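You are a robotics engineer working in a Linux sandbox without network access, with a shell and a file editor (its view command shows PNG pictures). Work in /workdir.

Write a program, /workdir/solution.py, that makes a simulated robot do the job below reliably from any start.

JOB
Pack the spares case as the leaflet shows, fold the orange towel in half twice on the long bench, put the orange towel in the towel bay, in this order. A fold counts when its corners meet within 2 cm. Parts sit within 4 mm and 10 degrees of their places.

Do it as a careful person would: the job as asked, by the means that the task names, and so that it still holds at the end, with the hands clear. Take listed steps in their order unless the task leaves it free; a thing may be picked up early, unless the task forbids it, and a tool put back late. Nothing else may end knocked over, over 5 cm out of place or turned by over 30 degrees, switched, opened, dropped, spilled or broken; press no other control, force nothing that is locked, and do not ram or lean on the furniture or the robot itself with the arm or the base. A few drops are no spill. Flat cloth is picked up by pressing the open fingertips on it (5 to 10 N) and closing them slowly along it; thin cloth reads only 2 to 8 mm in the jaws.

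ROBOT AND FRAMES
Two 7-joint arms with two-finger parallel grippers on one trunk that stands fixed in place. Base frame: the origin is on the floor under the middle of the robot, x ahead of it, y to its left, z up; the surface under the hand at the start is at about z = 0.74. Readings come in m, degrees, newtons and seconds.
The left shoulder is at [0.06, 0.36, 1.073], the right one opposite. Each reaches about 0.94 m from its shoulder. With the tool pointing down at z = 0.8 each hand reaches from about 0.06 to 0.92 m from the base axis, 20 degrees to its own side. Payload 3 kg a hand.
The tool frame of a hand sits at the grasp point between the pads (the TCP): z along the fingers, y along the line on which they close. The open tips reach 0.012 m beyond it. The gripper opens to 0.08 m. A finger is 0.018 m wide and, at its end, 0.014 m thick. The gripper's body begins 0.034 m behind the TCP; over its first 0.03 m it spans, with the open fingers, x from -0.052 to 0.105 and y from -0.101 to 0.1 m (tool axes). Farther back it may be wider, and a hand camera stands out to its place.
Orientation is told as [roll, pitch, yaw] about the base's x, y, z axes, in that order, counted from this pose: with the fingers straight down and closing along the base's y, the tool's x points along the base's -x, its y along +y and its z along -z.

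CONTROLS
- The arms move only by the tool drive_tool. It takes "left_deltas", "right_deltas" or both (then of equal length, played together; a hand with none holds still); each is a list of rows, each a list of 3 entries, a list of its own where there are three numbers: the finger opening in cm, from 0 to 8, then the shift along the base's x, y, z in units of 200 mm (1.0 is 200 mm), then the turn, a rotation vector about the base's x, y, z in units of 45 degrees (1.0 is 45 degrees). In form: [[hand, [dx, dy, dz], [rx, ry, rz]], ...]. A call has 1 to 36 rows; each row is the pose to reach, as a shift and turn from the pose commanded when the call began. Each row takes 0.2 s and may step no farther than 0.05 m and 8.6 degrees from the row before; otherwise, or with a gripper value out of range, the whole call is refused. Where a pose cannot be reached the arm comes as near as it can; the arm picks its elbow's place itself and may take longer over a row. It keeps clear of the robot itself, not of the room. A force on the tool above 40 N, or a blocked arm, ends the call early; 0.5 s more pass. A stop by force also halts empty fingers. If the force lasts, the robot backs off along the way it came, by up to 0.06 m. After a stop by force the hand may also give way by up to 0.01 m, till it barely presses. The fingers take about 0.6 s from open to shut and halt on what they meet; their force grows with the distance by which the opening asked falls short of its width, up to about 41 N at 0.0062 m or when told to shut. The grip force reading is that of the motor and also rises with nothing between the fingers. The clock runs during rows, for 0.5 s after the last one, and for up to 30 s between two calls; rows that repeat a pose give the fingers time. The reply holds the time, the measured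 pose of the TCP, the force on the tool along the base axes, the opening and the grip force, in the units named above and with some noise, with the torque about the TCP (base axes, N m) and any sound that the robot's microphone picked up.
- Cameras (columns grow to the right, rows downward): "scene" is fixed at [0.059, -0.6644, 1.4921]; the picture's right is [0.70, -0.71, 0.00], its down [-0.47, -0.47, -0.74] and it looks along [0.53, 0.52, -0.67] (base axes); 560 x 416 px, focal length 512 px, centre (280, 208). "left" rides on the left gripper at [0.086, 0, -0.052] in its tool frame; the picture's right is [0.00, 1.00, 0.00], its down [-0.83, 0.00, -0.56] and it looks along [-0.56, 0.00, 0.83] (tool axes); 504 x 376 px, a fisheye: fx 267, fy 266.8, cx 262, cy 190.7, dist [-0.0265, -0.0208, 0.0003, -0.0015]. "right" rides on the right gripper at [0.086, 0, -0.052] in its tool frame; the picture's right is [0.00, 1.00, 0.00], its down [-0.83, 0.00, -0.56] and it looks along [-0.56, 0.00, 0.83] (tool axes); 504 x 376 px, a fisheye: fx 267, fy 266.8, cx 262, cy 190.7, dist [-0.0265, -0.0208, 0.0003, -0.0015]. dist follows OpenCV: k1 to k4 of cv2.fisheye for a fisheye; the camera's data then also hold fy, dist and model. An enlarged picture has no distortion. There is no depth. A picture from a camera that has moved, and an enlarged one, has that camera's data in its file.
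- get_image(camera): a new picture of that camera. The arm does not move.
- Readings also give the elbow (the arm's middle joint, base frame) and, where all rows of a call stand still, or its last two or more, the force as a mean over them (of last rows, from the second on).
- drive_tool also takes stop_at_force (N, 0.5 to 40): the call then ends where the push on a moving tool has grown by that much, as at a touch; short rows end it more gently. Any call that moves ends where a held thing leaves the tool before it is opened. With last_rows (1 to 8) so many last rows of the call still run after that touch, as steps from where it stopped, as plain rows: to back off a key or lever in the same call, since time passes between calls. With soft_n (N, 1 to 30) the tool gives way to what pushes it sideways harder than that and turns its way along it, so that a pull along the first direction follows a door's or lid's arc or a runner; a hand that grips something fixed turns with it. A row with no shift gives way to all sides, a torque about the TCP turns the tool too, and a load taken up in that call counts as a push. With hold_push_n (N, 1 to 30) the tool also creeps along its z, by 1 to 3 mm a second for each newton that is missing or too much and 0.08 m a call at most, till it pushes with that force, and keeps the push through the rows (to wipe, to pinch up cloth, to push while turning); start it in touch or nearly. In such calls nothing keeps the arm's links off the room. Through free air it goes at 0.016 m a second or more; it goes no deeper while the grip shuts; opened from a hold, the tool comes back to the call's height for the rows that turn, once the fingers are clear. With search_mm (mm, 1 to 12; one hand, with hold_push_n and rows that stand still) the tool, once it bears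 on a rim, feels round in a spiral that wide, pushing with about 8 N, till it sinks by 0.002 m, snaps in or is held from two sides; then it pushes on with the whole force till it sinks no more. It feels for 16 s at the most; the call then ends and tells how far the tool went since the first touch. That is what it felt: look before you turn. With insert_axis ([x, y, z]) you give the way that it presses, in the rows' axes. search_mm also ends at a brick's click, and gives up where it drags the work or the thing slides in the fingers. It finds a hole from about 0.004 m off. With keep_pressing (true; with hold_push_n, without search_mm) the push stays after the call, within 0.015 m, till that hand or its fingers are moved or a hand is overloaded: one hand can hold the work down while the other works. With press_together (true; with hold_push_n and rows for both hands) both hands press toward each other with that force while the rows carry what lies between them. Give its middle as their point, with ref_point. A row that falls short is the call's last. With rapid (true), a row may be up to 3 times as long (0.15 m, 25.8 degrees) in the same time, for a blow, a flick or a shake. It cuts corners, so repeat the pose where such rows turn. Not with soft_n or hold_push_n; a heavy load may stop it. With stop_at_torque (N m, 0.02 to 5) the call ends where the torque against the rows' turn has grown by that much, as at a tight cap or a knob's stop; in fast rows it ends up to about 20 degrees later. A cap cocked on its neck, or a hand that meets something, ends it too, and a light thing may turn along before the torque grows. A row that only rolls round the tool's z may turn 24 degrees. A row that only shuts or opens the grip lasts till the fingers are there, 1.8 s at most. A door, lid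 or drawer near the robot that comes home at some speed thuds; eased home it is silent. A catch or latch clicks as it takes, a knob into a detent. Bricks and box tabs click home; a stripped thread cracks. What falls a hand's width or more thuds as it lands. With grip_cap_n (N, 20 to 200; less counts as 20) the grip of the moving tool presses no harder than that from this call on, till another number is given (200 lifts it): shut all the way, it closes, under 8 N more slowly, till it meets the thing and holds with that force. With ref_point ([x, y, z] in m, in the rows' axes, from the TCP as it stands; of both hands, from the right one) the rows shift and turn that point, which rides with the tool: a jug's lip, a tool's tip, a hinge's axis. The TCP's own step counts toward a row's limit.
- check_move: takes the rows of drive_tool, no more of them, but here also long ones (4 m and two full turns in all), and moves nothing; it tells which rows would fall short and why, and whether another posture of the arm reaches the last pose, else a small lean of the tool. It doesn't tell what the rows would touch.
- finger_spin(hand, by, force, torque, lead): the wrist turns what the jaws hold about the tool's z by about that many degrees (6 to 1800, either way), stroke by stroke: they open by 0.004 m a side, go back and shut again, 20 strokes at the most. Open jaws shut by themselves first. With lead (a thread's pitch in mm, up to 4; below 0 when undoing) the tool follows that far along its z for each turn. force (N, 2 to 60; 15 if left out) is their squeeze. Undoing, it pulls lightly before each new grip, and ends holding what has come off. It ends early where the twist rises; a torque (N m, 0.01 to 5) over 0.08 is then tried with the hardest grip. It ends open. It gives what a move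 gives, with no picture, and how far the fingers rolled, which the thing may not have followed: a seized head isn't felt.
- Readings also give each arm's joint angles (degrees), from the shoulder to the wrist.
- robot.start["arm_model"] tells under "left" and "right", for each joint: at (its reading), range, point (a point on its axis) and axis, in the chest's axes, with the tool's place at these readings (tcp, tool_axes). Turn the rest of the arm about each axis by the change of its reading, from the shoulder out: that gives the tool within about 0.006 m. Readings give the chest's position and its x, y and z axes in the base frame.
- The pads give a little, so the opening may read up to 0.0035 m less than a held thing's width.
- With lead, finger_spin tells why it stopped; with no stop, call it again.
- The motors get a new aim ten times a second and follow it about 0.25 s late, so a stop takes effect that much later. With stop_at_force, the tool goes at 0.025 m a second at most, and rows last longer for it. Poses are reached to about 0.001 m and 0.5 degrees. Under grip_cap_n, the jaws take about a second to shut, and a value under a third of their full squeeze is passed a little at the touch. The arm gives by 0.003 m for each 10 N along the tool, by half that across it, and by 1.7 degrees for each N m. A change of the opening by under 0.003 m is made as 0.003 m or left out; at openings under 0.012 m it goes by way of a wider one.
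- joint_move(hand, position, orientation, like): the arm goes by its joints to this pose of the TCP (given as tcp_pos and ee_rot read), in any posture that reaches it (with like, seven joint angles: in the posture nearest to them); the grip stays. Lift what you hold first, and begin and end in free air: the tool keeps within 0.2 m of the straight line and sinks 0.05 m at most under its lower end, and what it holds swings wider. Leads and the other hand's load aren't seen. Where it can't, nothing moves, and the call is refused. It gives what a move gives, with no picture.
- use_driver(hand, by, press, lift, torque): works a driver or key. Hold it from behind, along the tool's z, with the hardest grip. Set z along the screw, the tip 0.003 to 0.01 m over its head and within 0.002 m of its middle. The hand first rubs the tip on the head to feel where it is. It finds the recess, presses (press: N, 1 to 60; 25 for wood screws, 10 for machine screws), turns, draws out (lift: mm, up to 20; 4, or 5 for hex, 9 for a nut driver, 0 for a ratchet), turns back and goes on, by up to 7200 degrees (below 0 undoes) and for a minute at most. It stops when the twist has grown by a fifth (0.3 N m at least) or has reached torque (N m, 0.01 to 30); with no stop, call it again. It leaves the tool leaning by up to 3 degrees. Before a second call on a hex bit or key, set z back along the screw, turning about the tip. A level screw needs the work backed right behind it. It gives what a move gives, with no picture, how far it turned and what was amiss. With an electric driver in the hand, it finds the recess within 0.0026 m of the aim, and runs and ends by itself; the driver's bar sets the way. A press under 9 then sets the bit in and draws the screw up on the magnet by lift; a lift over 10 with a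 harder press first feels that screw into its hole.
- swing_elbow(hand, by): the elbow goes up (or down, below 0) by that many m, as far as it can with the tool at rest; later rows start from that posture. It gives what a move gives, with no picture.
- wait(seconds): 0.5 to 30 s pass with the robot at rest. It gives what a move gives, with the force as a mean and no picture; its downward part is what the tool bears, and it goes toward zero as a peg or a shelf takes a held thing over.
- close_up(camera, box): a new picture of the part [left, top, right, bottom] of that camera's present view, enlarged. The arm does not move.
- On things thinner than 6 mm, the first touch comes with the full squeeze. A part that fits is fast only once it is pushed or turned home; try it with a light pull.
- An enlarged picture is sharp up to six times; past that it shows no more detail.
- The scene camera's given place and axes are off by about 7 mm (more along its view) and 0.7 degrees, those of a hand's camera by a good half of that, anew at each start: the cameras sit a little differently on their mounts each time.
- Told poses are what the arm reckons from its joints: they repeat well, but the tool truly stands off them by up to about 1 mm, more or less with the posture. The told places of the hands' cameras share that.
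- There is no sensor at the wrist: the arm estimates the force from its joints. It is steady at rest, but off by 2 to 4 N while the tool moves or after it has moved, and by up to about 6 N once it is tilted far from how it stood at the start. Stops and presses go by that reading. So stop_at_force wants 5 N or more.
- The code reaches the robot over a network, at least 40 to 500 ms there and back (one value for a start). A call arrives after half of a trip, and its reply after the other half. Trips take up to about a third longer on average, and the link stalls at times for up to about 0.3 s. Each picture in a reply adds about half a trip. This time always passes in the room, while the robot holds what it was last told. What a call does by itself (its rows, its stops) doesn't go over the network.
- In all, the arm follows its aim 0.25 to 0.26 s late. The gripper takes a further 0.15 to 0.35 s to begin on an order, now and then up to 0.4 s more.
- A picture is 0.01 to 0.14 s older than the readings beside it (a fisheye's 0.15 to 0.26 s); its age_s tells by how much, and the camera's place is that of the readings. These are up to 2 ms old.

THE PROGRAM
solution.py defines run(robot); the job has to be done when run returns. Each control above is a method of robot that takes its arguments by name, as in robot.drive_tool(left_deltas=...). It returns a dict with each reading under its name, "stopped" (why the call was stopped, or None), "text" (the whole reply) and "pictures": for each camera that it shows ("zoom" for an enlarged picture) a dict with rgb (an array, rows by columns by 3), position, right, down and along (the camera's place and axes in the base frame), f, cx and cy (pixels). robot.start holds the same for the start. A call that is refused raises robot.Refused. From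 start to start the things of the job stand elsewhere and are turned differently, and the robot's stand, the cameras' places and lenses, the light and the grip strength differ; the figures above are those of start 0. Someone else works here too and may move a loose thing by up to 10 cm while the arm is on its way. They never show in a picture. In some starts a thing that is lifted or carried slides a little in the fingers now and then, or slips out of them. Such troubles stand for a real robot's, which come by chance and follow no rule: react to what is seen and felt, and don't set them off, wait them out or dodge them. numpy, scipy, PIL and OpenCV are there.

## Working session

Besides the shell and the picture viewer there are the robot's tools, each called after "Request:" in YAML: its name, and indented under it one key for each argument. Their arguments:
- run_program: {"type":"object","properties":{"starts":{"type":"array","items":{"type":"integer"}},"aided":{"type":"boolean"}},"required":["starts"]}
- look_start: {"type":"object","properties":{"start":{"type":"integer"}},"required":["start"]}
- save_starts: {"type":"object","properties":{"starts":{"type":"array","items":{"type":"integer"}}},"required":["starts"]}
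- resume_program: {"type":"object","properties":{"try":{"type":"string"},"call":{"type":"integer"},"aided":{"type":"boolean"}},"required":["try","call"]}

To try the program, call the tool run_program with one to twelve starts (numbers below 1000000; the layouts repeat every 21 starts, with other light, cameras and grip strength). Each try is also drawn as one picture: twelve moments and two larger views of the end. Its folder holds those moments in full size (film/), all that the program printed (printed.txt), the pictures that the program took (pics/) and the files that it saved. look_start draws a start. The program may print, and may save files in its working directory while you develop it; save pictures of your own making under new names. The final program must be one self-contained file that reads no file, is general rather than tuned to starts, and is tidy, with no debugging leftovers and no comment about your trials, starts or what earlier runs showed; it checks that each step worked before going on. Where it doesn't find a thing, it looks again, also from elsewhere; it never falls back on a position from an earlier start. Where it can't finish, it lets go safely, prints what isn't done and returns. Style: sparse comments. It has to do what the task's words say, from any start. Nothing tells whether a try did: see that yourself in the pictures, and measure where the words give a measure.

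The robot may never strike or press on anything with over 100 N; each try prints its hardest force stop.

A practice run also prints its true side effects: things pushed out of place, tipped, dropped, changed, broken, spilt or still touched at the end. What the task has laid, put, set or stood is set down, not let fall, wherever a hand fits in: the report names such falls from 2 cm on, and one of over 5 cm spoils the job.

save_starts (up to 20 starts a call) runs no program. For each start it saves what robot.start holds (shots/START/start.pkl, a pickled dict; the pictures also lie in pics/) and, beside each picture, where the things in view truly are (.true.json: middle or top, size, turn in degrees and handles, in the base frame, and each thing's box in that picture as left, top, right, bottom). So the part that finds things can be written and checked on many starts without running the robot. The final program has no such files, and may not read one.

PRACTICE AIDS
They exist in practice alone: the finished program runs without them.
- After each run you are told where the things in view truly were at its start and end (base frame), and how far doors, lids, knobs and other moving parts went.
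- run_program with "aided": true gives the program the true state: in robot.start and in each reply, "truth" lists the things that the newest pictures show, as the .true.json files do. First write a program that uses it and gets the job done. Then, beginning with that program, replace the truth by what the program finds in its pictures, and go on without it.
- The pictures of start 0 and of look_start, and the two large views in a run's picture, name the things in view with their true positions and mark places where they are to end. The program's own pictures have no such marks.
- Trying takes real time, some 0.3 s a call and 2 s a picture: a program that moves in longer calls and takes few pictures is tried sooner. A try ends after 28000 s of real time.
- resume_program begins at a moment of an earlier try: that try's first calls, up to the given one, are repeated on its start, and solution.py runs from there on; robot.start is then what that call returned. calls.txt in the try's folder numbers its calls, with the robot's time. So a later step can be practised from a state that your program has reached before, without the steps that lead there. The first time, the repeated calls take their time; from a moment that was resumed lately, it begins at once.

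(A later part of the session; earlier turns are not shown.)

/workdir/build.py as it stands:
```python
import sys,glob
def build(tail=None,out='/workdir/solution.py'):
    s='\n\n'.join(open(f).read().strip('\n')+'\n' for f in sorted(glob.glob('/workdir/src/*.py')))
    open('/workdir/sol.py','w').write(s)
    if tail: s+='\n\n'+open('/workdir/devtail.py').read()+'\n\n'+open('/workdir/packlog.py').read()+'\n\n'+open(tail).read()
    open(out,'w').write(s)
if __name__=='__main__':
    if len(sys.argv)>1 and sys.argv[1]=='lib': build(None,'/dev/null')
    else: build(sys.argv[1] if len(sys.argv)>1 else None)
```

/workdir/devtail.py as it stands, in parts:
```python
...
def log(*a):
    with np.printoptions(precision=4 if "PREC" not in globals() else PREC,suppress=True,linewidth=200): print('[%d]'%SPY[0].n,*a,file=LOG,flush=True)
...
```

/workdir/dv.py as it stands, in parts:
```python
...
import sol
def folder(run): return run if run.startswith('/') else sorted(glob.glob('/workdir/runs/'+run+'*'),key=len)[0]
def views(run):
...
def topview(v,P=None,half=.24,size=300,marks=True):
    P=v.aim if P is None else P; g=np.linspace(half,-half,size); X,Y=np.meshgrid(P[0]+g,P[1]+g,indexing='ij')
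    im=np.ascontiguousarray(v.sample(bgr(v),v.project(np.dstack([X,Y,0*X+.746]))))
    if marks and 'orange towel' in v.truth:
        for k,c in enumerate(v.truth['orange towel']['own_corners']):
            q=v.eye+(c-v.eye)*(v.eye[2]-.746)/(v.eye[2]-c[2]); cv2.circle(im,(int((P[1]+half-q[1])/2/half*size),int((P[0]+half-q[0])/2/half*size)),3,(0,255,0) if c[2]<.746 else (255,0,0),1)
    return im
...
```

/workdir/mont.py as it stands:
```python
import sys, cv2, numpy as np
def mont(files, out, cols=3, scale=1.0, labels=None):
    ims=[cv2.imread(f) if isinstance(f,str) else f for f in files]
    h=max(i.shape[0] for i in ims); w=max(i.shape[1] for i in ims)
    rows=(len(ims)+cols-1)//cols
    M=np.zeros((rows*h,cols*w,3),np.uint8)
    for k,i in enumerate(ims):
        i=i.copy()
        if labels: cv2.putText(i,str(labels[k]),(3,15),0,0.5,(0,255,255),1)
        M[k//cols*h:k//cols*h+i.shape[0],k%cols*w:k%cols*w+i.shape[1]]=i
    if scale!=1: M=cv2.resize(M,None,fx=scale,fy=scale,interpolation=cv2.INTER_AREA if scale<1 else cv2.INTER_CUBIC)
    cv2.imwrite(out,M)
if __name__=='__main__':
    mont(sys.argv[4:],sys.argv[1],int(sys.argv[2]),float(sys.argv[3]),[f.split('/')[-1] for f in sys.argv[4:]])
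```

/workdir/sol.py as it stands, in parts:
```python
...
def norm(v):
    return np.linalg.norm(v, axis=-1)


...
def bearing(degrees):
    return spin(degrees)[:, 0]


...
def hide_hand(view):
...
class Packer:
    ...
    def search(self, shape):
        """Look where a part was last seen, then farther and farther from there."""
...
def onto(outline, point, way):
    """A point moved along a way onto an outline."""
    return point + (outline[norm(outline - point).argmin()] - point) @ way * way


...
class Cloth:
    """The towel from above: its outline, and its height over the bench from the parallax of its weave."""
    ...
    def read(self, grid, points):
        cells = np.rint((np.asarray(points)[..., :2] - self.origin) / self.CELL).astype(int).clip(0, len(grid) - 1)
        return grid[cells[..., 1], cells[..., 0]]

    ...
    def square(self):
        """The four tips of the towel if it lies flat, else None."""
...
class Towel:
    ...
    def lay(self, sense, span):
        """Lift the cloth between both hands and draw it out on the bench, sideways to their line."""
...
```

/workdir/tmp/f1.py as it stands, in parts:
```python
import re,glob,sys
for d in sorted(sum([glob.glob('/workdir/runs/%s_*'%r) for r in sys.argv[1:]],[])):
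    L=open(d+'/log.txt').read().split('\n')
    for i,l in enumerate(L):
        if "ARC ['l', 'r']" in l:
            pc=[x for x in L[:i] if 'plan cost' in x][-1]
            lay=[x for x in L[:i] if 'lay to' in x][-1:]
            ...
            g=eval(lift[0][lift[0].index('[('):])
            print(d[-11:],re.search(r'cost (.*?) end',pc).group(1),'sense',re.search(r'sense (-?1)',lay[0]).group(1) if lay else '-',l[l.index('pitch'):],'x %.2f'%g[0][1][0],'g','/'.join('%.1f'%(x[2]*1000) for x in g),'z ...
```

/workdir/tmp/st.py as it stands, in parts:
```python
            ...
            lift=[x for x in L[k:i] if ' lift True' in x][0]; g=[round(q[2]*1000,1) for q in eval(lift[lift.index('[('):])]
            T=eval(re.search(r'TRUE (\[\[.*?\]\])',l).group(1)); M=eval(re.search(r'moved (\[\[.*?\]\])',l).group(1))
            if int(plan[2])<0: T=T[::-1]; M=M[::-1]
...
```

```bash
cd /workdir && python3 build.py lib >/dev/null; cat > tmp/f1b.py <<'E'
import sys,re,glob; sys.path.insert(0,'/workdir')
from dv import *
cv2.setNumThreads(1)
out=[]
for d in sorted(sum([glob.glob('/workdir/runs/%s_*'%r) for r in sys.argv[2:]],[])):
    L=open(d+'/log.txt').read().split('\n'); V=None
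    for i,l in enumerate(L):
        if "ARC ['l', 'r']" in l:
            st=[x for x in L[i:i+8] if 'STRIP' in x][:1]
            if not st: continue
            V=V or [v for v in views(d) if v.by=='look']
            pc=[x for x in L[:i] if 'plan cost' in x][-1]; lay=[x for x in L[:i] if 'lay to' in x][-1:]
            n=int(l[1:l.index(']')]); vs=[v for v in V if v.n<=n][-3:]
            for v in vs: sol.hide_hand(v)
            c=sol.Cloth(vs,vs[0].aim,.0042); pic=topview(vs[2],c.centre,.18,300); sq=c.square()
            c.views=None; c.xy=None; c.height=np.float32(c.height)
            lift=[x for x in L[i:] if ' lift ' in x and '[(' in x][0]
            out.append(dict(run=d[-11:],n=n,c=c,sq=sq,T=vs[2].truth,pic=pic,way=int(re.search(r'way (-?\d+)',pc).group(1)),end=int(re.search(r'end (-?\d+)',pc).group(1)),sense=int(re.search(r'sense (-?1)',lay[0]).group(1)),arc=l,g=eval(lift[lift.index('[('):]),res=eval(re.search(r'TRUE (\[\[.*?\]\])',st[0]).group(1)),moved=eval(re.search(r'moved (\[\[.*?\]\])',st[0]).group(1)),st=st[0]))
pickle.dump(out,open(sys.argv[1],'wb'))
E
(python3 tmp/f1b.py tmp/f1a.pkl 103 106 & python3 tmp/f1b.py tmp/f1b.pkl 105; wait); cat > tmp/f1c.py <<'E'
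import sys; sys.path.insert(0,'/workdir')
from dv import *
from sol import *
D=pickle.load(open('tmp/f1a.pkl','rb'))+pickle.load(open('tmp/f1b.pkl','rb'))
rows=[]
for d in D:
    c=d['c']; sq=d['sq']
    if sq is None: print('nosq'); continue
    way,end=bearing(d['way']),bearing(d['end']); C=np.array(d['T']['orange towel']['own_corners'])
    for k,e in enumerate((1,-1)):
        pick=lambda P,s: P[(P@(s*way+e*end)).argmax()]
        L=norm(pick(sq,1)-pick(sq,-1)); Lt=norm((pick(C,1)-pick(C,-1))[:2])
        tip=pick(sq,-1); spot=onto(c.outline,tip-e*end*.03,way); off=(spot-tip)@way
        hs=[c.read(c.height,spot+way*t) for t in np.arange(.004,.06,.004)]
        hand=0 if (e*end)[1]>0 else 1
        away=abs(d['way'])<60; wavy=(d['sense']<0)==away
        rows.append((away,wavy,d['arc'][-2:],L*1000,Lt*1000,off*1000,max(hs)*1000,np.mean(hs)*1000,d['g'][hand][2]*1000,k,d['res'][k][1],d['res'][k][0],d['run'],d['moved'][k][1]))
for r in sorted(rows,key=lambda r:(r[0],r[1],r[9],r[10])): print('away %d wavy %d roll %s L %.0f Lt %.0f off %+.1f hmax %.0f hmean %.1f g %.1f k %d  v %+d u %+d %s mv %d'%r)
pickle.dump(rows,open('tmp/f1rows.pkl','wb'))
E
python3 tmp/f1c.py
```

```text
away 0 wavy 0 roll 33 L 269 Lt 270 off -1.7 hmax 5 hmean 4.4 g 5.0 k 0  v -24 u +11 106_start43 mv -1
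away 0 wavy 0 roll 33 L 277 Lt 277 off -0.9 hmax 7 hmean 5.3 g 4.8 k 0  v -12 u +6 /103_start6 mv -4
away 0 wavy 0 roll 33 L 259 Lt 265 off -10.7 hmax 20 hmean 12.7 g 6.5 k 0  v -12 u +12 106_start45 mv -1
away 0 wavy 0 roll 33 L 267 Lt 268 off -5.4 hmax 6 hmean 5.0 g 4.1 k 0  v -11 u +7 105_start30 mv -3
away 0 wavy 0 roll 33 L 274 Lt 274 off -1.7 hmax 5 hmean 4.3 g 4.5 k 0  v -9 u +9 105_start22 mv -3
away 0 wavy 0 roll 33 L 277 Lt 273 off -0.7 hmax 6 hmean 5.1 g 4.5 k 0  v -7 u +6 106_start43 mv -9
away 0 wavy 0 roll 33 L 272 Lt 274 off -4.8 hmax 7 hmean 4.9 g 3.8 k 0  v -7 u +8 106_start55 mv -7
away 0 wavy 0 roll 33 L 274 Lt 275 off -2.8 hmax 6 hmean 5.8 g 4.5 k 0  v -7 u +5 105_start22 mv -7
away 0 wavy 0 roll 25 L 276 Lt 276 off -1.5 hmax 6 hmean 5.5 g 4.3 k 0  v -6 u +6 106_start57 mv -8
away 0 wavy 0 roll 33 L 275 Lt 276 off -1.6 hmax 6 hmean 4.9 g 6.3 k 0  v -5 u +9 106_start53 mv -5
away 0 wavy 0 roll 33 L 272 Lt 272 off -1.9 hmax 6 hmean 4.7 g 4.6 k 0  v -4 u +8 106_start55 mv -7
away 0 wavy 0 roll 33 L 277 Lt 275 off -1.4 hmax 6 hmean 5.1 g 2.9 k 1  v -5 u +8 105_start30 mv -7
away 0 wavy 0 roll 33 L 269 Lt 269 off -3.4 hmax 6 hmean 5.5 g 4.7 k 1  v -3 u +5 106_start43 mv 1
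away 0 wavy 0 roll 33 L 271 Lt 270 off -3.7 hmax 5 hmean 5.3 g 4.8 k 1  v -1 u +12 105_start22 mv -3
away 0 wavy 0 roll 33 L 263 Lt 261 off -1.1 hmax 6 hmean 5.8 g 4.5 k 1  v -1 u +6 105_start22 mv 2
away 0 wavy 0 roll 33 L 274 Lt 275 off -1.7 hmax 5 hmean 5.1 g 4.5 k 1  v +0 u +16 106_start43 mv -6
away 0 wavy 0 roll 33 L 278 Lt 279 off -0.4 hmax 5 hmean 4.3 g 6.1 k 1  v +2 u +14 106_start45 mv -6
away 0 wavy 0 roll 33 L 275 Lt 275 off -2.8 hmax 6 hmean 4.5 g 4.9 k 1  v +2 u +11 106_start53 mv -3
away 0 wavy 0 roll 33 L 277 Lt 276 off +0.6 hmax 36 hmean 9.7 g 4.8 k 1  v +3 u +10 /103_start6 mv -6
away 0 wavy 0 roll 33 L 276 Lt 275 off -1.1 hmax 7 hmean 6.2 g 4.6 k 1  v +3 u +13 106_start55 mv -3
away 0 wavy 0 roll 25 L 277 Lt 278 off -0.3 hmax 5 hmean 3.8 g 4.3 k 1  v +6 u +13 106_start57 mv -5
away 0 wavy 0 roll 33 L 276 Lt 275 off -2.6 hmax 7 hmean 5.3 g 4.0 k 1  v +13 u +17 106_start55 mv -7
away 0 wavy 1 roll 33 L 276 Lt 275 off -0.2 hmax 10 hmean 7.6 g 4.1 k 0  v -16 u +8 105_start29 mv -1
away 0 wavy 1 roll 33 L 275 Lt 276 off -1.1 hmax 6 hmean 5.1 g 2.9 k 0  v -14 u +12 105_start30 mv -3
away 0 wavy 1 roll 33 L 278 Lt 279 off -0.1 hmax 6 hmean 4.5 g 4.5 k 0  v -7 u +6 106_start51 mv -1
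away 0 wavy 1 roll 33 L 276 Lt 276 off -1.4 hmax 7 hmean 5.7 g 4.4 k 0  v -7 u +7 105_start34 mv -9
away 0 wavy 1 roll 33 L 276 Lt 278 off -1.9 hmax 9 hmean 6.1 g 4.2 k 0  v -6 u +10 103_start16 mv -8
away 0 wavy 1 roll 33 L 275 Lt 275 off +4.0 hmax 8 hmean 6.4 g 4.6 k 0  v -6 u +11 105_start29 mv 4
away 0 wavy 1 roll 33 L 276 Lt 276 off -1.6 hmax 9 hmean 6.9 g 6.2 k 0  v -5 u +9 105_start29 mv -7
away 0 wavy 1 roll 33 L 277 Lt 278 off -0.4 hmax 6 hmean 5.4 g 4.4 k 0  v -5 u +3 105_start31 mv -7
away 0 wavy 1 roll 33 L 271 Lt 271 off +0.9 hmax 6 hmean 5.2 g 5.0 k 0  v -4 u +13 103_start11 mv 2
away 0 wavy 1 roll 33 L 275 Lt 276 off -0.7 hmax 7 hmean 5.6 g 6.2 k 0  v -2 u +6 103_start11 mv 4
away 0 wavy 1 roll 33 L 276 Lt 274 off +1.2 hmax 7 hmean 6.3 g 4.0 k 0  v +5 u +5 /103_start5 mv -5
away 0 wavy 1 roll 33 L 275 Lt 274 off -2.4 hmax 7 hmean 6.8 g 3.0 k 1  v -13 u +12 105_start29 mv -5
away 0 wavy 1 roll 33 L 280 Lt 276 off +1.0 hmax 15 hmean 6.3 g 3.7 k 1  v +0 u +14 103_start16 mv -1
away 0 wavy 1 roll 33 L 271 Lt 270 off -4.0 hmax 9 hmean 7.2 g 4.6 k 1  v +1 u +10 106_start51 mv -7
away 0 wavy 1 roll 33 L 278 Lt 276 off -1.4 hmax 6 hmean 5.6 g 5.0 k 1  v +5 u +19 /103_start5 mv -3
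away 0 wavy 1 roll 33 L 277 Lt 275 off -0.4 hmax 6 hmean 6.0 g 3.2 k 1  v +5 u +11 105_start31 mv -8
away 0 wavy 1 roll 33 L 275 Lt 273 off -1.4 hmax 4 hmean 4.0 g 4.1 k 1  v +6 u +13 105_start30 mv -5
away 0 wavy 1 roll 33 L 278 Lt 277 off +0.5 hmax 6 hmean 5.2 g 4.8 k 1  v +10 u +18 103_start11 mv -11
away 0 wavy 1 roll 33 L 276 Lt 273 off -1.0 hmax 8 hmean 6.3 g 3.9 k 1  v +10 u +20 105_start29 mv -9
away 0 wavy 1 roll 33 L 277 Lt 277 off -1.2 hmax 6 hmean 4.5 g 4.8 k 1  v +12 u +14 103_start11 mv -11
away 0 wavy 1 roll 33 L 279 Lt 276 off +0.3 hmax 7 hmean 6.5 g 3.7 k 1  v +14 u +15 105_start29 mv -11
away 0 wavy 1 roll 33 L 277 Lt 277 off -1.2 hmax 8 hmean 5.9 g 5.2 k 1  v +21 u +16 105_start34 mv -8
away 1 wavy 0 roll 25 L 268 Lt 269 off -2.7 hmax 9 hmean 8.2 g 3.9 k 0  v -82 u +2 106_start46 mv 7
away 1 wavy 0 roll 25 L 273 Lt 271 off -2.6 hmax 4 hmean 4.2 g 5.6 k 0  v -62 u +5 106_start60 mv 0
away 1 wavy 0 roll 33 L 267 Lt 265 off -2.4 hmax 7 hmean 5.8 g 4.3 k 0  v -22 u +14 106_start51 mv 7
away 1 wavy 0 roll 33 L 269 Lt 269 off -2.8 hmax 6 hmean 5.0 g 4.4 k 0  v -19 u +12 106_start54 mv 4
away 1 wavy 0 roll 25 L 267 Lt 265 off -1.5 hmax 7 hmean 6.1 g 4.7 k 0  v -18 u +11 105_start21 mv 4
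away 1 wavy 0 roll 25 L 275 Lt 275 off -0.8 hmax 8 hmean 5.6 g 5.1 k 0  v -17 u +9 106_start50 mv 0
away 1 wavy 0 roll 33 L 277 Lt 277 off -1.2 hmax 7 hmean 6.3 g 4.8 k 0  v -15 u +10 105_start25 mv 0
away 1 wavy 0 roll 25 L 267 Lt 267 off -4.6 hmax 8 hmean 7.2 g 4.6 k 0  v -14 u +10 106_start53 mv -2
away 1 wavy 0 roll 25 L 276 Lt 276 off -2.4 hmax 7 hmean 4.6 g 4.3 k 0  v -13 u +9 105_start21 mv -3
away 1 wavy 0 roll 33 L 277 Lt 276 off -1.6 hmax 9 hmean 7.6 g 5.1 k 0  v -12 u +9 105_start25 mv -1
away 1 wavy 0 roll 25 L 278 Lt 277 off -1.8 hmax 6 hmean 5.2 g 4.7 k 0  v -11 u +7 105_start33 mv -3
away 1 wavy 0 roll 25 L 274 Lt 273 off -1.4 hmax 5 hmean 4.9 g 4.3 k 0  v -10 u +15 106_start59 mv 0
away 1 wavy 0 roll 33 L 275 Lt 276 off -2.9 hmax 5 hmean 4.7 g 6.5 k 0  v -10 u +9 105_start24 mv -6
away 1 wavy 0 roll 33 L 276 Lt 275 off -2.1 hmax 6 hmean 4.6 g 4.6 k 0  v -9 u +10 103_start18 mv -11
away 1 wavy 0 roll 33 L 269 Lt 267 off -1.1 hmax 6 hmean 5.8 g 4.4 k 0  v -9 u +11 /103_start2 mv -1
away 1 wavy 0 roll 33 L 273 Lt 273 off -1.9 hmax 7 hmean 5.1 g 4.7 k 0  v -9 u +13 105_start33 mv -1
away 1 wavy 0 roll 33 L 265 Lt 265 off -1.0 hmax 8 hmean 5.7 g 4.7 k 0  v -8 u +9 105_start21 mv -1
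away 1 wavy 0 roll 33 L 269 Lt 270 off -1.0 hmax 4 hmean 3.9 g 4.7 k 0  v -8 u +10 105_start33 mv 0
away 1 wavy 0 roll 33 L 268 Lt 269 off -2.3 hmax 8 hmean 7.5 g 4.8 k 0  v -7 u +4 /103_start7 mv -3
away 1 wavy 0 roll 33 L 265 Lt 266 off -1.6 hmax 8 hmean 6.5 g 4.3 k 0  v -5 u +15 /103_start5 mv 1
away 1 wavy 0 roll 33 L 273 Lt 274 off -2.4 hmax 6 hmean 5.6 g 6.5 k 0  v -5 u +9 106_start59 mv -4
away 1 wavy 0 roll 25 L 259 Lt 259 off -1.6 hmax 7 hmean 5.4 g 4.3 k 0  v -2 u +10 105_start21 mv 6
away 1 wavy 0 roll 33 L 280 Lt 278 off +0.0 hmax 8 hmean 6.5 g 7.5 k 0  v +6 u +6 /103_start6 mv -12
away 1 wavy 0 roll 25 L 271 Lt 275 off -4.5 hmax 3 hmean 2.8 g 6.2 k 1  v -43 u +20 106_start46 mv -8
away 1 wavy 0 roll 25 L 274 Lt 274 off -0.3 hmax 6 hmean 5.2 g 4.2 k 1  v -36 u +7 106_start60 mv -1
away 1 wavy 0 roll 33 L 259 Lt 261 off -3.7 hmax 5 hmean 4.1 g 4.4 k 1  v -8 u +12 106_start54 mv 5
away 1 wavy 0 roll 25 L 271 Lt 272 off -2.6 hmax 5 hmean 4.5 g 6.7 k 1  v -2 u +13 106_start50 mv 0
away 1 wavy 0 roll 33 L 276 Lt 277 off -2.3 hmax 7 hmean 5.9 g 4.6 k 1  v -2 u +8 106_start51 mv -2
away 1 wavy 0 roll 33 L 275 Lt 273 off +0.1 hmax 6 hmean 4.9 g 6.5 k 1  v -1 u +15 103_start18 mv -4
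away 1 wavy 0 roll 33 L 276 Lt 275 off -1.9 hmax 6 hmean 5.9 g 4.2 k 1  v +0 u +12 105_start24 mv -7
away 1 wavy 0 roll 25 L 275 Lt 275 off -1.8 hmax 6 hmean 5.4 g 6.3 k 1  v +1 u +12 106_start53 mv -6
away 1 wavy 0 roll 33 L 277 Lt 275 off -2.6 hmax 6 hmean 5.1 g 6.2 k 1  v +1 u +11 106_start59 mv -1
away 1 wavy 0 roll 33 L 277 Lt 276 off -1.5 hmax 6 hmean 4.5 g 4.3 k 1  v +2 u +13 105_start33 mv -3
away 1 wavy 0 roll 25 L 270 Lt 269 off -3.2 hmax 7 hmean 4.6 g 4.3 k 1  v +3 u +10 106_start59 mv 1
away 1 wavy 0 roll 33 L 274 Lt 274 off -0.1 hmax 6 hmean 5.7 g 4.6 k 1  v +3 u +11 105_start25 mv -4
away 1 wavy 0 roll 33 L 275 Lt 274 off -0.4 hmax 7 hmean 5.6 g 4.4 k 1  v +4 u +8 /103_start7 mv -7
away 1 wavy 0 roll 25 L 280 Lt 279 off -0.6 hmax 5 hmean 4.6 g 4.7 k 1  v +5 u +17 105_start21 mv -6
away 1 wavy 0 roll 33 L 273 Lt 273 off -2.6 hmax 7 hmean 6.7 g 4.6 k 1  v +5 u +13 105_start25 mv -7
away 1 wavy 0 roll 33 L 271 Lt 270 off -2.3 hmax 6 hmean 5.0 g 4.8 k 1  v +7 u +14 /103_start6 mv -6
away 1 wavy 0 roll 25 L 278 Lt 276 off -0.0 hmax 6 hmean 5.0 g 4.3 k 1  v +7 u +13 105_start33 mv -5
away 1 wavy 0 roll 33 L 277 Lt 274 off -3.4 hmax 6 hmean 5.1 g 4.3 k 1  v +8 u +15 /103_start5 mv -10
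away 1 wavy 0 roll 25 L 275 Lt 275 off -0.5 hmax 6 hmean 4.7 g 4.7 k 1  v +8 u +16 105_start21 mv -5
away 1 wavy 0 roll 25 L 279 Lt 278 off +1.4 hmax 5 hmean 4.7 g 4.3 k 1  v +9 u +13 105_start21 mv -7
away 1 wavy 0 roll 33 L 278 Lt 277 off -2.0 hmax 6 hmean 4.7 g 4.3 k 1  v +9 u +15 105_start21 mv -6
away 1 wavy 0 roll 33 L 278 Lt 276 off -2.8 hmax 6 hmean 5.4 g 4.4 k 1  v +11 u +13 /103_start2 mv -12
away 1 wavy 0 roll 33 L 275 Lt 275 off -1.6 hmax 5 hmean 4.2 g 4.7 k 1  v +12 u +16 105_start33 mv -4
away 1 wavy 1 roll 25 L 270 Lt 270 off +5.3 hmax 7 hmean 5.6 g 6.1 k 0  v -55 u +1 105_start35 mv 8
away 1 wavy 1 roll 33 L 277 Lt 276 off -1.5 hmax 5 hmean 5.1 g 4.3 k 0  v -8 u +17 105_start21 mv -2
away 1 wavy 1 roll 33 L 273 Lt 272 off +1.5 hmax 5 hmean 4.2 g 4.4 k 0  v -4 u +11 105_start24 mv -4
away 1 wavy 1 roll 33 L 277 Lt 276 off -0.6 hmax 8 hmean 6.3 g 6.1 k 0  v -4 u +16 105_start33 mv -3
away 1 wavy 1 roll 25 L 275 Lt 275 off -1.2 hmax 7 hmean 5.3 g 4.4 k 0  v -2 u +13 106_start46 mv 0
away 1 wavy 1 roll 25 L 273 Lt 275 off -0.9 hmax 6 hmean 5.6 g 4.3 k 0  v -2 u +9 105_start35 mv -9
away 1 wavy 1 roll 33 L 276 Lt 276 off -1.0 hmax 7 hmean 6.7 g 6.6 k 0  v +3 u +7 106_start53 mv -6
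away 1 wavy 1 roll 33 L 283 Lt 269 off +10.2 hmax 12 hmean 7.9 g 4.8 k 0  v +15 u +1 106_start54 mv -6
away 1 wavy 1 roll 25 L 267 Lt 267 off -1.6 hmax 10 hmean 5.8 g 4.0 k 1  v -64 u +30 106_start46 mv -8
away 1 wavy 1 roll 25 L 275 Lt 275 off -1.6 hmax 7 hmean 6.6 g 5.5 k 1  v -9 u +15 105_start35 mv -12
away 1 wavy 1 roll 25 L 271 Lt 271 off +0.3 hmax 6 hmean 5.6 g 4.6 k 1  v +11 u +12 105_start35 mv -8
away 1 wavy 1 roll 33 L 276 Lt 274 off -1.4 hmax 7 hmean 5.6 g 4.3 k 1  v +13 u +12 105_start24 mv -8
away 1 wavy 1 roll 33 L 270 Lt 268 off -3.7 hmax 7 hmean 6.4 g 6.3 k 1  v +17 u +15 106_start53 mv -8
away 1 wavy 1 roll 33 L 276 Lt 276 off -1.4 hmax 7 hmean 5.7 g 5.9 k 1  v +24 u +18 105_start21 mv -13
away 1 wavy 1 roll 33 L 276 Lt 275 off +1.8 hmax 8 hmean 6.8 g 5.4 k 1  v +25 u +23 105_start33 mv -10
away 1 wavy 1 roll 33 L 276 Lt 277 off -0.3 hmax 6 hmean 4.7 g 4.4 k 1  v +28 u +11 106_start54 mv -12
```

```bash
cd /workdir && for d in runs/10[3456]_*; do grep -h "STRIP\|STACK\|in_bay True\|ARC \['.'\]" $d/log.txt | sed "s/^\[[0-9]*\] *//; s/A moved.*//" | sed "s/^/${d:5} /" ; done | grep -v "in_bay" | cut -c1-190
```

```text
103_start11 STRIP est [[5, 1], [18, 10]] gap 11.2 TRUE [[6, -2], [18, 10]] 
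103_start11 ARC ['l'] camera v -1 pitch 0 roll 38
103_start11 STACK est [[12, 1], [5, 2], [1, -3]] gap 11.6 11.6 TRUE [[8, -3], [-2, 0], [-4, -6]] gap 12.4 A'-aim [-2, 3] 
103_start11 STACK est [[15, -3], [1, 6], [-3, -1]] gap 18.6 18.6 TRUE [[14, -8], [-2, -1], [-5, -7]] gap 19.0
103_start11 STRIP est [[13, -5], [14, 13]] gap 16.2 TRUE [[13, -4], [14, 12]] 
103_start11 ARC ['l'] camera v -1 pitch 0 roll 38
103_start11 STACK est [[20, -6], [8, 7], [4, -8]] gap 21.0 21.0 TRUE [[14, -5], [1, 8], [-5, -7]] gap 19.1 A'-aim [-2, 1] 
103_start11 STACK est [[27, 1], [10, 6], [0, -6]] gap 27.4 27.4 TRUE [[1, -9], [-15, 4], [-27, -8]] gap 28.0
103_start16 STRIP est [[9, -5], [16, 0]] gap 10.5 TRUE [[10, -6], [14, 0]] 
103_start16 ARC ['l'] camera v -1 pitch 0 roll 38
103_start16 STACK est [[13, -6], [9, 0], [2, 0]] gap 14.6 14.6 TRUE [[9, -4], [3, -5], [-4, -3]] gap 13.0 A'-aim [-1, 0] 
103_start16 STACK est [[35, -8], [16, 7], [-2, 2]] gap 37.8 37.8 TRUE [[-20, 16], [-21, 6], [-37, 10]] gap 38.3
103_start18 STRIP est [[11, -10], [14, -2]] gap 15.0 TRUE [[10, -9], [15, -1]] 
103_start18 ARC ['r'] camera v -1 pitch 0 roll 38
103_start18 STACK est [[9, -8], [6, -1], [-3, 1]] gap 14.7 14.7 TRUE [[9, -9], [11, -12], [-4, -5]] gap 16.6 A'-aim [-7, -1] 
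103_start18 STACK est [[3, -6], [2, 1], [-7, 3]] gap 13.0 13.0 TRUE [[7, -8], [10, -13], [-3, -5]] gap 16.1
103_start2 STRIP est [[12, -10], [12, 11]] gap 15.5 TRUE [[11, -9], [13, 11]] 
103_start2 ARC ['r'] camera v -1 pitch 0 roll 38
103_start2 STACK est [[11, -9], [4, 2], [-4, -8]] gap 15.5 15.5 TRUE [[12, -10], [4, 1], [-5, -9]] gap 16.5 A'-aim [-5, 2] 
103_start2 STACK est [[10, -12], [3, 5], [-8, -6]] gap 19.4 19.4 TRUE [[7, -17], [-1, -1], [-13, -11]] gap 20.6
103_start5 STRIP est [[15, -5], [15, 8]] gap 16.2 TRUE [[15, -5], [15, 8]] 
103_start5 ARC ['r'] camera v -1 pitch 0 roll 38
103_start5 STACK est [[12, -4], [12, 0], [2, -2]] gap 12.9 12.9 TRUE [[16, -4], [14, 0], [3, -5]] gap 16.8 A'-aim [-3, 1] 
103_start5 STACK est [[8, -2], [8, 5], [-2, 0]] gap 11.3 11.3 TRUE [[15, -8], [15, -3], [5, -7]] gap 16.6
103_start5 STRIP est [[5, 1], [21, 4]] gap 4.7 TRUE [[5, 5], [19, 5]] 
103_start5 ARC ['l'] camera v -1 pitch 0 roll 38
103_start5 STACK est [[12, 10], [0, 3], [-2, -1]] gap 18.1 18.1 TRUE [[5, 4], [12, 14], [-1, 3]] gap 18.4 A'-aim [-4, 3] 
103_start5 STACK est [[12, 1], [-4, 1], [-6, 1]] gap 18.0 18.0 TRUE [[-4, 7], [-5, 9], [-19, -6]] gap 20.0
103_start6 STRIP est [[9, -2], [15, 8]] gap 10.9 TRUE [[6, 6], [14, 7]] 
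103_start6 ARC ['r'] camera v -1 pitch -11 roll 38
103_start6 STACK est [[28, -2], [23, 0], [15, -6]] gap 28.0 28.0 TRUE [[6, 6], [4, 9], [-9, 4]] gap 15.1 A'-aim [-3, 0] 
103_start6 STRIP est [[6, -12], [14, 1]] gap 13.7 TRUE [[6, -12], [10, 3]] 
103_start6 ARC ['l'] camera v -1 pitch 0 roll 38
103_start6 STACK est [[6, -12], [10, -4], [-7, 1]] gap 18.2 18.2 TRUE [[6, -11], [8, -5], [-10, -4]] gap 18.0 A'-aim [-7, 6] 
103_start6 STACK est [[0, -9], [0, -1], [-11, 3]] gap 17.0 17.0 TRUE [[1, -7], [6, -5], [-8, -2]] gap 14.3
103_start7 STRIP est [[4, -6], [7, 2]] gap 16.1 TRUE [[4, -7], [8, 4]] 
103_start7 ARC ['l'] camera v -1 pitch -11 roll 38
103_start7 STACK est [[6, -8], [6, 1], [-9, 1]] gap 17.7 17.7 TRUE [[4, -7], [2, -6], [-16, -2]] gap 20.9 A'-aim [-6, 2] 
103_start7 STACK est [[2, -6], [3, 1], [-13, 3]] gap 17.7 18.0 TRUE [[7, -18], [12, -16], [-5, -16]] gap 20.1
105_start21 STRIP est [[18, -8], [17, 24]] gap 25.0 TRUE [[17, -8], [18, 24]] 
105_start21 STRIP est [[10, -12], [14, 10]] gap 15.5 TRUE [[9, -13], [13, 9]] 
105_start21 ARC ['r'] camera v -1 pitch 0 roll 38
105_start21 STACK est [[20, -6], [8, 1], [8, -4]] gap 20.9 20.9 TRUE [[10, -13], [14, -9], [-1, -13]] gap 16.6 A'-aim [0, -1] 
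105_start21 STRIP est [[7, -7], [15, 10]] gap 12.9 TRUE [[9, -8], [15, 9]] 
105_start21 ARC ['r'] camera v -1 pitch -11 roll 38
105_start21 STACK est [[15, -10], [11, -2], [3, -12]] gap 18.2 18.2 TRUE [[10, -6], [13, -9], [3, -12]] gap 16.4 A'-aim [5, -4] 
105_start21 STRIP est [[11, 11], [16, 5]] gap 16.0 TRUE [[10, -2], [17, 5]] 
105_start21 ARC ['r'] camera v -1 pitch -11 roll 30
105_start21 STACK est [[11, 11], [16, 11], [12, 3]] gap 19.5 19.5 TRUE [[11, -2], [13, -10], [6, -9]] gap 16.4 A'-aim [10, -1] 
105_start21 STRIP est [[11, -18], [15, 10]] gap 21.7 TRUE [[11, -18], [16, 8]] 
105_start22 STRIP est [[8, -9], [12, 1]] gap 12.0 TRUE [[9, -9], [12, -1]] 
105_start22 ARC ['l'] camera v -1 pitch 0 roll 38
105_start22 STACK est [[14, -9], [13, 0], [2, 0]] gap 16.1 16.1 TRUE [[9, -9], [12, -10], [0, -6]] gap 15.6 A'-aim [4, 0] 
105_start22 STACK est [[9, -20], [9, -10], [2, -11]] gap 21.6 21.6 TRUE [[4, -12], [10, -11], [0, -12]] gap 14.9
105_start22 STRIP est [[8, -9], [0, 7]] gap 23.9 TRUE [[5, -7], [6, -1]] 
105_start24 STRIP est [[10, -4], [11, 12]] gap 17.3 TRUE [[11, -4], [12, 13]] 
105_start24 STRIP est [[9, -9], [10, 1]] gap 13.0 TRUE [[9, -10], [12, 0]] 
105_start24 ARC ['l'] camera v -1 pitch 0 roll 38
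105_start24 STACK est [[6, -10], [10, -7], [2, -9]] gap 12.7 12.7 TRUE [[6, -10], [10, -8], [-1, -8]] gap 12.8 A'-aim [4, -2] 
105_start25 STRIP est [[9, -12], [14, 8]] gap 15.2 TRUE [[9, -12], [13, 5]] 
105_start25 STRIP est [[9, -12], [12, 7]] gap 15.2 TRUE [[9, -12], [13, 5]] 
105_start25 STRIP est [[9, -13], [12, 7]] gap 15.7 TRUE [[9, -12], [13, 5]] 
105_start25 STACK est [[9, -12], [-21, -44], [-32, -51]] gap 60.9 62.5 TRUE [[9, -12], [-263, -1], [-276, -6]] gap 284.8 A'-aim [-276, 6] 
105_start25 STRIP est [[10, -14], [11, 3]] gap 17.1 TRUE [[10, -15], [11, 3]] 
105_start25 ARC ['l'] camera v -1 pitch 0 roll 38
105_start25 STACK est [[9, -15], [12, -11], [0, -11]] gap 17.8 17.8 TRUE [[11, -15], [13, -12], [0, -11]] gap 18.6 A'-aim [1, -1] 
105_start29 STRIP est [[10, -6], [14, 16]] gap 18.4 TRUE [[9, -5], [15, 14]] 
105_start29 STRIP est [[11, -6], [21, 10]] gap 12.4 TRUE [[11, -6], [20, 10]] 
105_start29 ARC ['l'] camera v -1 pitch 0 roll 38
105_start29 STACK est [[10, -5], [8, 0], [8, -8]] gap 11.0 11.0 TRUE [[11, -6], [15, 0], [14, -10]] gap 17.2 A'-aim [2, -1] 
105_start29 STACK est [[3, -6], [3, 0], [3, -8]] gap 9.0 9.0 TRUE [[17, -7], [18, 0], [22, -10]] gap 24.2
105_start29 STRIP est [[8, -16], [14, -14]] gap 18.3 TRUE [[8, -16], [12, -13]] 
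105_start30 STRIP est [[11, -12], [14, 6]] gap 16.1 TRUE [[12, -14], [13, 6]] 
105_start30 ARC ['l'] camera v 1 pitch 0 roll 38
105_start30 STACK est [[13, -13], [30, -13], [18, -18]] gap 32.4 32.4 TRUE [[11, -15], [30, -13], [18, -18]] gap 32.7 A'-aim [15, -6] 
105_start30 STRIP est [[7, -11], [7, -2]] gap 15.7 TRUE [[7, -11], [8, -5]] 
105_start30 ARC ['l'] camera v -1 pitch 0 roll 38
105_start30 STACK est [[10, -11], [35, -17], [19, -16]] gap 38.5 38.5 TRUE [[7, -9], [36, -17], [22, -14]] gap 39.8 A'-aim [21, -7] 
105_start31 STRIP est [[5, -6], [11, 6]] gap 13.2 TRUE [[3, -5], [11, 5]] 
105_start31 ARC ['l'] camera v 1 pitch -11 roll 38
105_start31 STACK est [[5, -4], [10, -2], [-4, 0]] gap 14.1 14.1 TRUE [[4, -4], [8, -4], [-6, -5]] gap 14.0 A'-aim [-2, 1] 
105_start31 STACK est [[2, -14], [7, -12], [-7, -10]] gap 13.9 14.1 TRUE [[3, -3], [7, -9], [-7, -7]] gap 13.6
105_start33 STRIP est [[13, -4], [21, 25]] gap 25.1 TRUE [[16, -4], [23, 25]] 
105_start33 STRIP est [[8, -12], [12, 7]] gap 13.9 TRUE [[7, -11], [13, 7]] 
105_start33 ARC ['r'] camera v 1 pitch -11 roll 38
105_start33 STACK est [[8, -10], [23, -3], [6, -7]] gap 23.3 23.3 TRUE [[6, -10], [20, -6], [4, -10]] gap 20.9 A'-aim [8, 1] 
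105_start33 STRIP est [[8, -6], [16, 14]] gap 15.5 TRUE [[10, -8], [16, 12]] 
105_start33 ARC ['r'] camera v -1 pitch 0 roll 38
105_start33 STACK est [[8, -6], [8, 2], [8, -10]] gap 13.2 13.2 TRUE [[13, -6], [11, 1], [10, -14]] gap 17.2 A'-aim [7, -2] 
105_start33 STACK est [[5, -6], [6, 13], [5, -10]] gap 23.5 23.5 TRUE [[-4, -7], [-3, 0], [1, -23]] gap 23.1
105_start33 STRIP est [[12, -9], [12, 2]] gap 15.4 TRUE [[13, -9], [13, 2]] 
105_start33 ARC ['r'] camera v -1 pitch 0 roll 38
105_start33 STACK est [[13, -10], [12, -4], [2, -6]] gap 16.7 16.7 TRUE [[14, -10], [8, -9], [2, -7]] gap 17.0 A'-aim [3, 0] 
105_start34 STRIP est [[9, -8], [15, 20]] gap 21.4 TRUE [[7, -7], [16, 21]] 
105_start35 STRIP est [[2, -21], [6, -6]] gap 21.2 TRUE [[1, -55], [15, -9]] 
105_start35 STRIP est [[10, -2], [11, 11]] gap 16.4 TRUE [[9, -2], [12, 11]] 
105_start35 ARC ['r'] camera v 1 pitch -22 roll 30
105_start35 STACK est [[10, -2], [10, 4], [0, -1]] gap 11.6 11.6 TRUE [[9, -2], [9, 3], [-3, -4]] gap 13.9 A'-aim [1, 5] 
105_start35 STACK est [[7, -2], [8, 5], [-3, -1]] gap 12.5 12.5 TRUE [[4, -1], [8, 0], [-5, -2]] gap 13.2
106_start43 STRIP est [[5, -7], [6, -3]] gap 19.0 TRUE [[6, -7], [5, -3]] 
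106_start43 STRIP est [[11, -24], [15, -1]] gap 26.6 TRUE [[11, -24], [16, 0]] 
106_start45 STRIP est [[11, -11], [16, 1]] gap 15.4 TRUE [[12, -12], [14, 2]] 
106_start45 ARC ['l'] camera v 1 pitch -22 roll 30
106_start45 STACK est [[8, -14], [14, -8], [1, -9]] gap 16.2 16.2 TRUE [[12, -11], [15, -9], [1, -9]] gap 17.5 A'-aim [3, 3] 
106_start45 STACK est [[8, -13], [12, -8], [0, -8]] gap 15.3 15.3 TRUE [[10, -9], [11, -10], [-1, -8]] gap 15.1
106_start45 STACK est [[8, -13], [12, -8], [0, -8]] gap 15.3 15.3 TRUE [[10, -9], [11, -10], [-1, -8]] gap 15.1
106_start46 STRIP est [[4, 4], [41, -42]] gap 45.6 TRUE [[13, -2], [30, -64]] 
106_start46 STRIP est [[-42, -41], [-6, 0]] gap 60.9 TRUE [[2, -82], [20, -43]] 
106_start50 STRIP est [[8, -14], [15, -2]] gap 16.6 TRUE [[9, -17], [13, -2]] 
106_start50 ARC ['r'] camera v 1 pitch -11 roll 30
106_start50 STACK est [[26, -11], [16, 0], [12, -5]] gap 28.6 28.6 TRUE [[10, -15], [10, -12], [-4, -5]] gap 17.7 A'-aim [-3, 3] 
106_start51 STRIP est [[9, -9], [11, -1]] gap 14.0 TRUE [[6, -7], [10, 1]] 
106_start51 ARC ['r'] camera v 1 pitch -22 roll 38
106_start51 STACK est [[11, -10], [11, -6], [-6, -2]] gap 18.9 18.9 TRUE [[6, -8], [11, -6], [-6, -2]] gap 17.5 A'-aim [-5, 5] 
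106_start51 STACK est [[8, -12], [8, -8], [-5, -4]] gap 15.5 15.5 TRUE [[3, -9], [8, -9], [-6, -6]] gap 14.6
106_start51 STACK est [[8, -12], [8, -7], [-6, -3]] gap 16.4 16.4 TRUE [[3, -9], [8, -9], [-6, -6]] gap 14.6
106_start51 STRIP est [[15, -21], [1, 7]] gap 25.6 TRUE [[14, -22], [8, -2]] 
106_start53 STRIP est [[10, 4], [15, 18]] gap 20.5 TRUE [[7, 3], [15, 17]] 
106_start53 STRIP est [[10, -6], [11, 1]] gap 14.0 TRUE [[9, -5], [11, 2]] 
106_start53 ARC ['l'] camera v 1 pitch -22 roll 30
106_start53 STACK est [[10, -6], [22, 3], [22, 3]] gap 22.0 22.0 TRUE [[9, -6], [23, 3], [14, 1]] gap 23.2 A'-aim [15, 4] 
106_start53 STACK est [[10, -6], [22, 3], [22, 3]] gap 22.0 22.0 TRUE [[9, -6], [25, 4], [16, 6]] gap 25.3
106_start53 STRIP est [[11, -15], [11, 0]] gap 18.6 TRUE [[10, -14], [12, 1]] 
106_start53 ARC ['r'] camera v -1 pitch 0 roll 30
106_start53 STACK est [[15, -17], [15, -7], [3, -7]] gap 22.7 22.7 TRUE [[10, -14], [16, -18], [1, -9]] gap 24.1 A'-aim [-4, 0] 
106_start54 STRIP est [[0, 13], [11, 29]] gap 32.3 TRUE [[1, 15], [11, 28]] 
106_start54 STRIP est [[12, -21], [13, -6]] gap 24.0 TRUE [[12, -19], [12, -8]] 
106_start55 STRIP est [[9, -9], [16, 11]] gap 14.4 TRUE [[8, -7], [17, 13]] 
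106_start55 ARC ['l'] camera v -1 pitch 0 roll 30
106_start55 STACK est [[9, -8], [17, -4], [2, -12]] gap 17.0 17.0 TRUE [[9, -8], [16, -4], [1, -13]] gap 17.5 A'-aim [1, -1] 
106_start55 STACK est [[6, -4], [15, -6], [-1, -8]] gap 16.4 16.4 TRUE [[2, -1], [7, -5], [-9, -7]] gap 16.1
106_start55 STACK est [[6, -3], [15, -6], [-1, -7]] gap 16.4 16.4 TRUE [[2, -1], [7, -5], [-9, -7]] gap 16.1
106_start55 STRIP est [[12, -4], [14, 3]] gap 13.0 TRUE [[8, -4], [13, 3]] 
106_start55 ARC ['l'] camera v 1 pitch -22 roll 38
106_start55 STACK est [[13, -1], [9, 2], [-2, 2]] gap 15.2 15.2 TRUE [[8, -5], [6, -5], [-7, -5]] gap 15.0 A'-aim [-3, 4] 
106_start55 STACK est [[12, -2], [6, 2], [-5, 2]] gap 16.9 16.9 TRUE [[5, -3], [6, -7], [-10, -4]] gap 16.3
106_start55 STACK est [[10, -1], [6, 2], [-5, 2]] gap 15.2 15.2 TRUE [[5, -3], [6, -7], [-10, -4]] gap 16.3
106_start57 STRIP est [[9, -9], [14, 6]] gap 13.2 TRUE [[6, -6], [13, 6]] 
106_start57 ARC ['l'] camera v 1 pitch 0 roll 38
106_start57 STACK est [[15, -6], [11, 1], [0, -3]] gap 16.4 16.4 TRUE [[5, -6], [11, -6], [-6, -7]] gap 16.3 A'-aim [0, 1] 
106_start57 STACK est [[12, -6], [15, 7], [-3, -3]] gap 20.6 20.6 TRUE [[-5, 1], [-3, -1], [-17, -1]] gap 16.6
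106_start59 STRIP est [[14, -10], [11, 3]] gap 17.3 TRUE [[15, -10], [10, 3]] 
106_start59 ARC ['r'] camera v -1 pitch 0 roll 38
106_start59 STACK est [[9, -9], [12, -4], [4, -5]] gap 13.0 13.0 TRUE [[15, -9], [13, -6], [3, -5]] gap 17.5 A'-aim [8, -1] 
106_start59 STACK est [[6, -3], [14, -4], [1, 1]] gap 14.2 14.2 TRUE [[12, -7], [11, -5], [-2, -1]] gap 15.5
106_start59 STACK est [[6, -3], [13, -4], [1, 1]] gap 13.7 13.7 TRUE [[12, -7], [11, -5], [-2, -1]] gap 15.5
106_start59 STRIP est [[11, -3], [11, 1]] gap 14.1 TRUE [[9, -5], [11, 1]] 
106_start59 ARC ['r'] camera v -1 pitch -11 roll 38
106_start59 STACK est [[8, -5], [-48, -49], [-62, -50]] gap 83.4 83.4 TRUE [[9, -4], [-23, -10], [-189, 40]] gap 203.1 A'-aim [-177, 43] 
106_start60 STRIP est [[4, -24], [38, -40]] gap 42.1 TRUE [[5, -62], [7, -36]] 
```

```bash
cd /workdir && grep -n "nipple\|TROUBLE\|EXCEPTION\|FEEL" runs/105_start25/log.txt | cut -c1-250 | head -50; echo; grep -h "  held" runs/10[0-5]_*/log.txt | sed 's/c\[[^]]*\]//' | awk '{ for(i=1;i<=NF;i++) if($i=="swing" && $(i+1)>3.5) print }' | cut -c1-200; grep -h "  held" runs/10[0-5]_*/log.txt | wc -l;  grep -h "FEEL" runs/10[0-5]_*/log.txt | cut -c1-120; grep -c PACKED runs/10[0-5]_*/log.txt
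```

```text
10:[26]   find inflator nipple inflator nipple c[0.546 0.357 0.77 ] tilt 0.3 sc 0.52 con 0.39 m 0.34 odds 0.00 sup 0.64 | err [1. 0. 1.] ttilt 0
15:[41] TROUBLE in place : the part has slipped out
38:[87]   FEEL left 1.8 [ 1.9 -0.1  1.8] [-1.0, 2.0, 1.1] stopped in row 3 (right hand): it sank and bears again, or is held from two sides; the commanded pose is now the measured one ['the right tool went since the first touch: [0.0021, -0.0001, -0.
48:[99] TROUBLE in place : the case may have moved
56:[117]   confirm inflator nipple c[0.5457 0.3574 0.7692] tilt 0.3 sc 0.69 con 0.52 m 0.45 odds 0.00 sup 0.67 | err [0.7 0.4 0.2] ttilt 0
137:[257] PLAN t=519 inflator nipple right cost 1.13 hold [ 0.  0. 46.] pitch 35 w 8.8 case [0.546 0.357 0.794] [ 0.539 -0.402  0.791]
138:[261]   confirm inflator nipple c[0.5445 0.3578 0.7696] tilt 0.1 sc 0.63 con 0.42 m 0.52 odds 0.00 sup 0.77 | err [-0.5  0.8  0.6] ttilt 0
140:[268]   held inflator nipple c[ 0.5367 -0.4093  0.7848] tilt 13.5 sup 0.00 | err [-2.3 -7.3 -0.2] ttilt 2 shift(tool) [-6.9 -0.1 -4.8] swing 13.6 con 0.07
143:[272]   FEEL left 0.5 [-0.4 -4.2  0.5] [0.8, 0.5, 1.5] stopped in row 3 (right hand): it sank and bears again, or is held from two sides; the commanded pose is now the measured one ['the right tool went since the first touch: [-0.0003, -0.005, -0
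144:[274]   placed inflator nipple c[ 0.5393 -0.4031  0.7665] tilt 0.0 sup 0.00 | err [4.3 3.9 0.5] ttilt 27
145:[275]   confirm inflator nipple c[ 0.5395 -0.402   0.7665] tilt 0.0 sc 0.25 con 0.22 m 0.22 odds -0.05 sup 0.48 | err [4.5 5.  0.5] ttilt 27
146:[275] PACKED inflator nipple t=571
184:[326]   confirm inflator nipple c[ 0.5383 -0.402   0.766 ] tilt 0.1 sc 0.05 con 0.01 m 0.21 odds -0.05 sup 0.26 | err [3.3 5.  0. ] ttilt 27
185:[328]   confirm inflator nipple c[ 0.5386 -0.4015  0.7665] tilt 0.0 sc 0.09 con 0.02 m 0.31 odds -0.05 sup 0.26 | err [3.6 5.5 0.5] ttilt 27
186:[328]   find inflator nipple inflator nipple c[ 0.5358 -0.4065  0.7648] tilt 89.3 sc 0.36 con 0.31 m 0.50 odds -0.15 sup 0.48 | err [ 0.8  0.5 -1.2] ttilt 27
187:[330]   confirm inflator nipple c[ 0.5383 -0.4018  0.7665] tilt 0.0 sc 0.11 con 0.08 m 0.20 odds -0.05 sup 0.41 | err [3.3 5.2 0.5] ttilt 27
188:[330]   find inflator nipple inflator nipple c[ 0.5357 -0.4004  0.7666] tilt 81.6 sc 0.39 con 0.34 m 0.49 odds -0.15 sup 0.64 | err [0.7 6.6 0.6] ttilt 27
189:[332]   confirm inflator nipple c[ 0.5388 -0.4016  0.7665] tilt 0.0 sc 0.20 con 0.02 m 0.57 odds -0.05 sup 0.29 | err [3.8 5.4 0.5] ttilt 27
190:[332]   find inflator nipple inflator nipple c[ 0.5341 -0.408   0.7705] tilt 165.2 sc 0.39 con 0.39 m 0.39 odds -0.15 sup 0.79 | err [-0.9 -1.   4.5] ttilt 27
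192:[332] INSPECTED ['inflator nipple'] t=694
221:[339] INSPECTED ['inflator nipple'] t=708

[106]   held marker beacon  tilt 9.8 sup 0.00 | err [ 0.  -1.2  4.3] ttilt 1 shift(tool) [3.7 0.1 1.3] swing 9.6 con 0.23
[97]   held mouthpiece  tilt 4.0 sup 0.00 | err [-1.2 -1.3  2.9] ttilt 5 shift(tool) [ 3.   0.  -2.9] swing 3.8 con 0.14
[83]   held seal pot  tilt 8.2 sup 0.00 | err [ 1.2 -1.2  3. ] ttilt 0 shift(tool) [ 0.3 -0.3 -4.7] swing 8.5 con 0.36
[268]   held inflator nipple  tilt 13.5 sup 0.00 | err [-2.3 -7.3 -0.2] ttilt 2 shift(tool) [-6.9 -0.1 -4.8] swing 13.6 con 0.07
[96]   held mouthpiece  tilt 8.2 sup 0.00 | err [-0.5 -3.7 -1.9] ttilt 8 shift(tool) [-2.6 -0.5  3.3] swing 8.0 con 0.11
[109]   held mouthpiece  tilt 3.7 sup 0.00 | err [ 2.1 -1.5  3.6] ttilt 1 shift(tool) [ 0.6  1.  -3.8] swing 3.8 con 0.16
[95]   held mouthpiece  tilt 3.5 sup 0.00 | err [ 1.2 -0.7  3.1] ttilt 7 shift(tool) [-4.4  0.1  0.5] swing 3.8 con 0.14
[147]   held valve stopper  tilt 17.4 sup 0.00 | err [-5.2  2.6 -0.3] ttilt 14 shift(tool) [-7.4  0.3 -2.1] swing 17.5 con 0.30
260
[95]   FEEL left -1.0 [ 1.3 -1.1 -1. ] [-0.5, 2.6, -0.3] stopped in row 3 (right hand): it sank and bears again, or is h
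[194]   FEEL left 1.6 [-0.4 -0.1  1.6] [2.0, 0.4, 5.9] None ['the right tool went since the first touch: [-0.0007, -0.00
[222]   FEEL left -5.3 [-0.4 -0.2 -5.3] [-1.0, -0.3, 5.7] None ['the right tool went since the first touch: [-0.0004, 0.
[98]   FEEL left -0.4 [ 0.2  0.5 -0.4] [-2.2, 0.2, 4.6] None ['the right tool went since the first touch: [0.0006, 0.000
[58]   FEEL left 0.6 [ 0.4 -0.6  0.6] [-4.0, 3.5, 3.9] None ['the right tool went since the first touch: [0.0004, 0.0002
[115]   FEEL left -1.1 [-1.5 -0.5 -1.1] [-1.6, -1.5, -0.8] stopped in row 3 (right hand): it sank and bears again, or is
[87]   FEEL left 1.8 [ 1.9 -0.1  1.8] [-1.0, 2.0, 1.1] stopped in row 3 (right hand): it sank and bears again, or is hel
[272]   FEEL left 0.5 [-0.4 -4.2  0.5] [0.8, 0.5, 1.5] stopped in row 3 (right hand): it sank and bears again, or is hel
[87]   FEEL left -0.4 [-2.6  1.1 -0.4] [-0.1, 0.4, 1.7] stopped in row 3 (right hand): it sank and bears again, or is he
[113]   FEEL left 11.7 [-0.3  0.3 11.7] [-0.6, -1.8, 6.4] None ['the right tool went since the first touch: [-0.0003, 0.
[119]   FEEL left 11.5 [-0.5 -1.4 11.5] [1.6, -1.0, 7.8] None ['the right tool went since the first touch: [-0.0007, -0.
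[125]   FEEL left 8.6 [-1.2 -0.2  8.6] [-1.3, -2.1, 7.9] None ['the right tool went since the first touch: [-0.0009, -0.
[226]   FEEL left -1.3 [-0.3 -0.5 -1.3] [-0.4, 1.4, 0.8] stopped in row 3 (right hand): it sank and bears again, or is h
[99]   FEEL left 0.7 [ 3.6 -2.1  0.7] [-1.0, 2.3, 3.0] stopped in row 3 (right hand): it sank and bears again, or is hel
runs/100_start9/log.txt:0
runs/101_start9/log.txt:0
runs/102_start9/log.txt:0
runs/103_start11/log.txt:10
runs/103_start16/log.txt:9
runs/103_start17/log.txt:10
runs/103_start18/log.txt:10
runs/103_start2/log.txt:10
runs/103_start5/log.txt:10
runs/103_start6/log.txt:10
runs/103_start7/log.txt:10
runs/104_start16/log.txt:1
runs/105_start21/log.txt:10
runs/105_start22/log.txt:10
runs/105_start24/log.txt:10
runs/105_start25/log.txt:10
runs/105_start29/log.txt:10
runs/105_start30/log.txt:10
runs/105_start31/log.txt:10
runs/105_start33/log.txt:10
runs/105_start34/log.txt:10
runs/105_start35/log.txt:10
```

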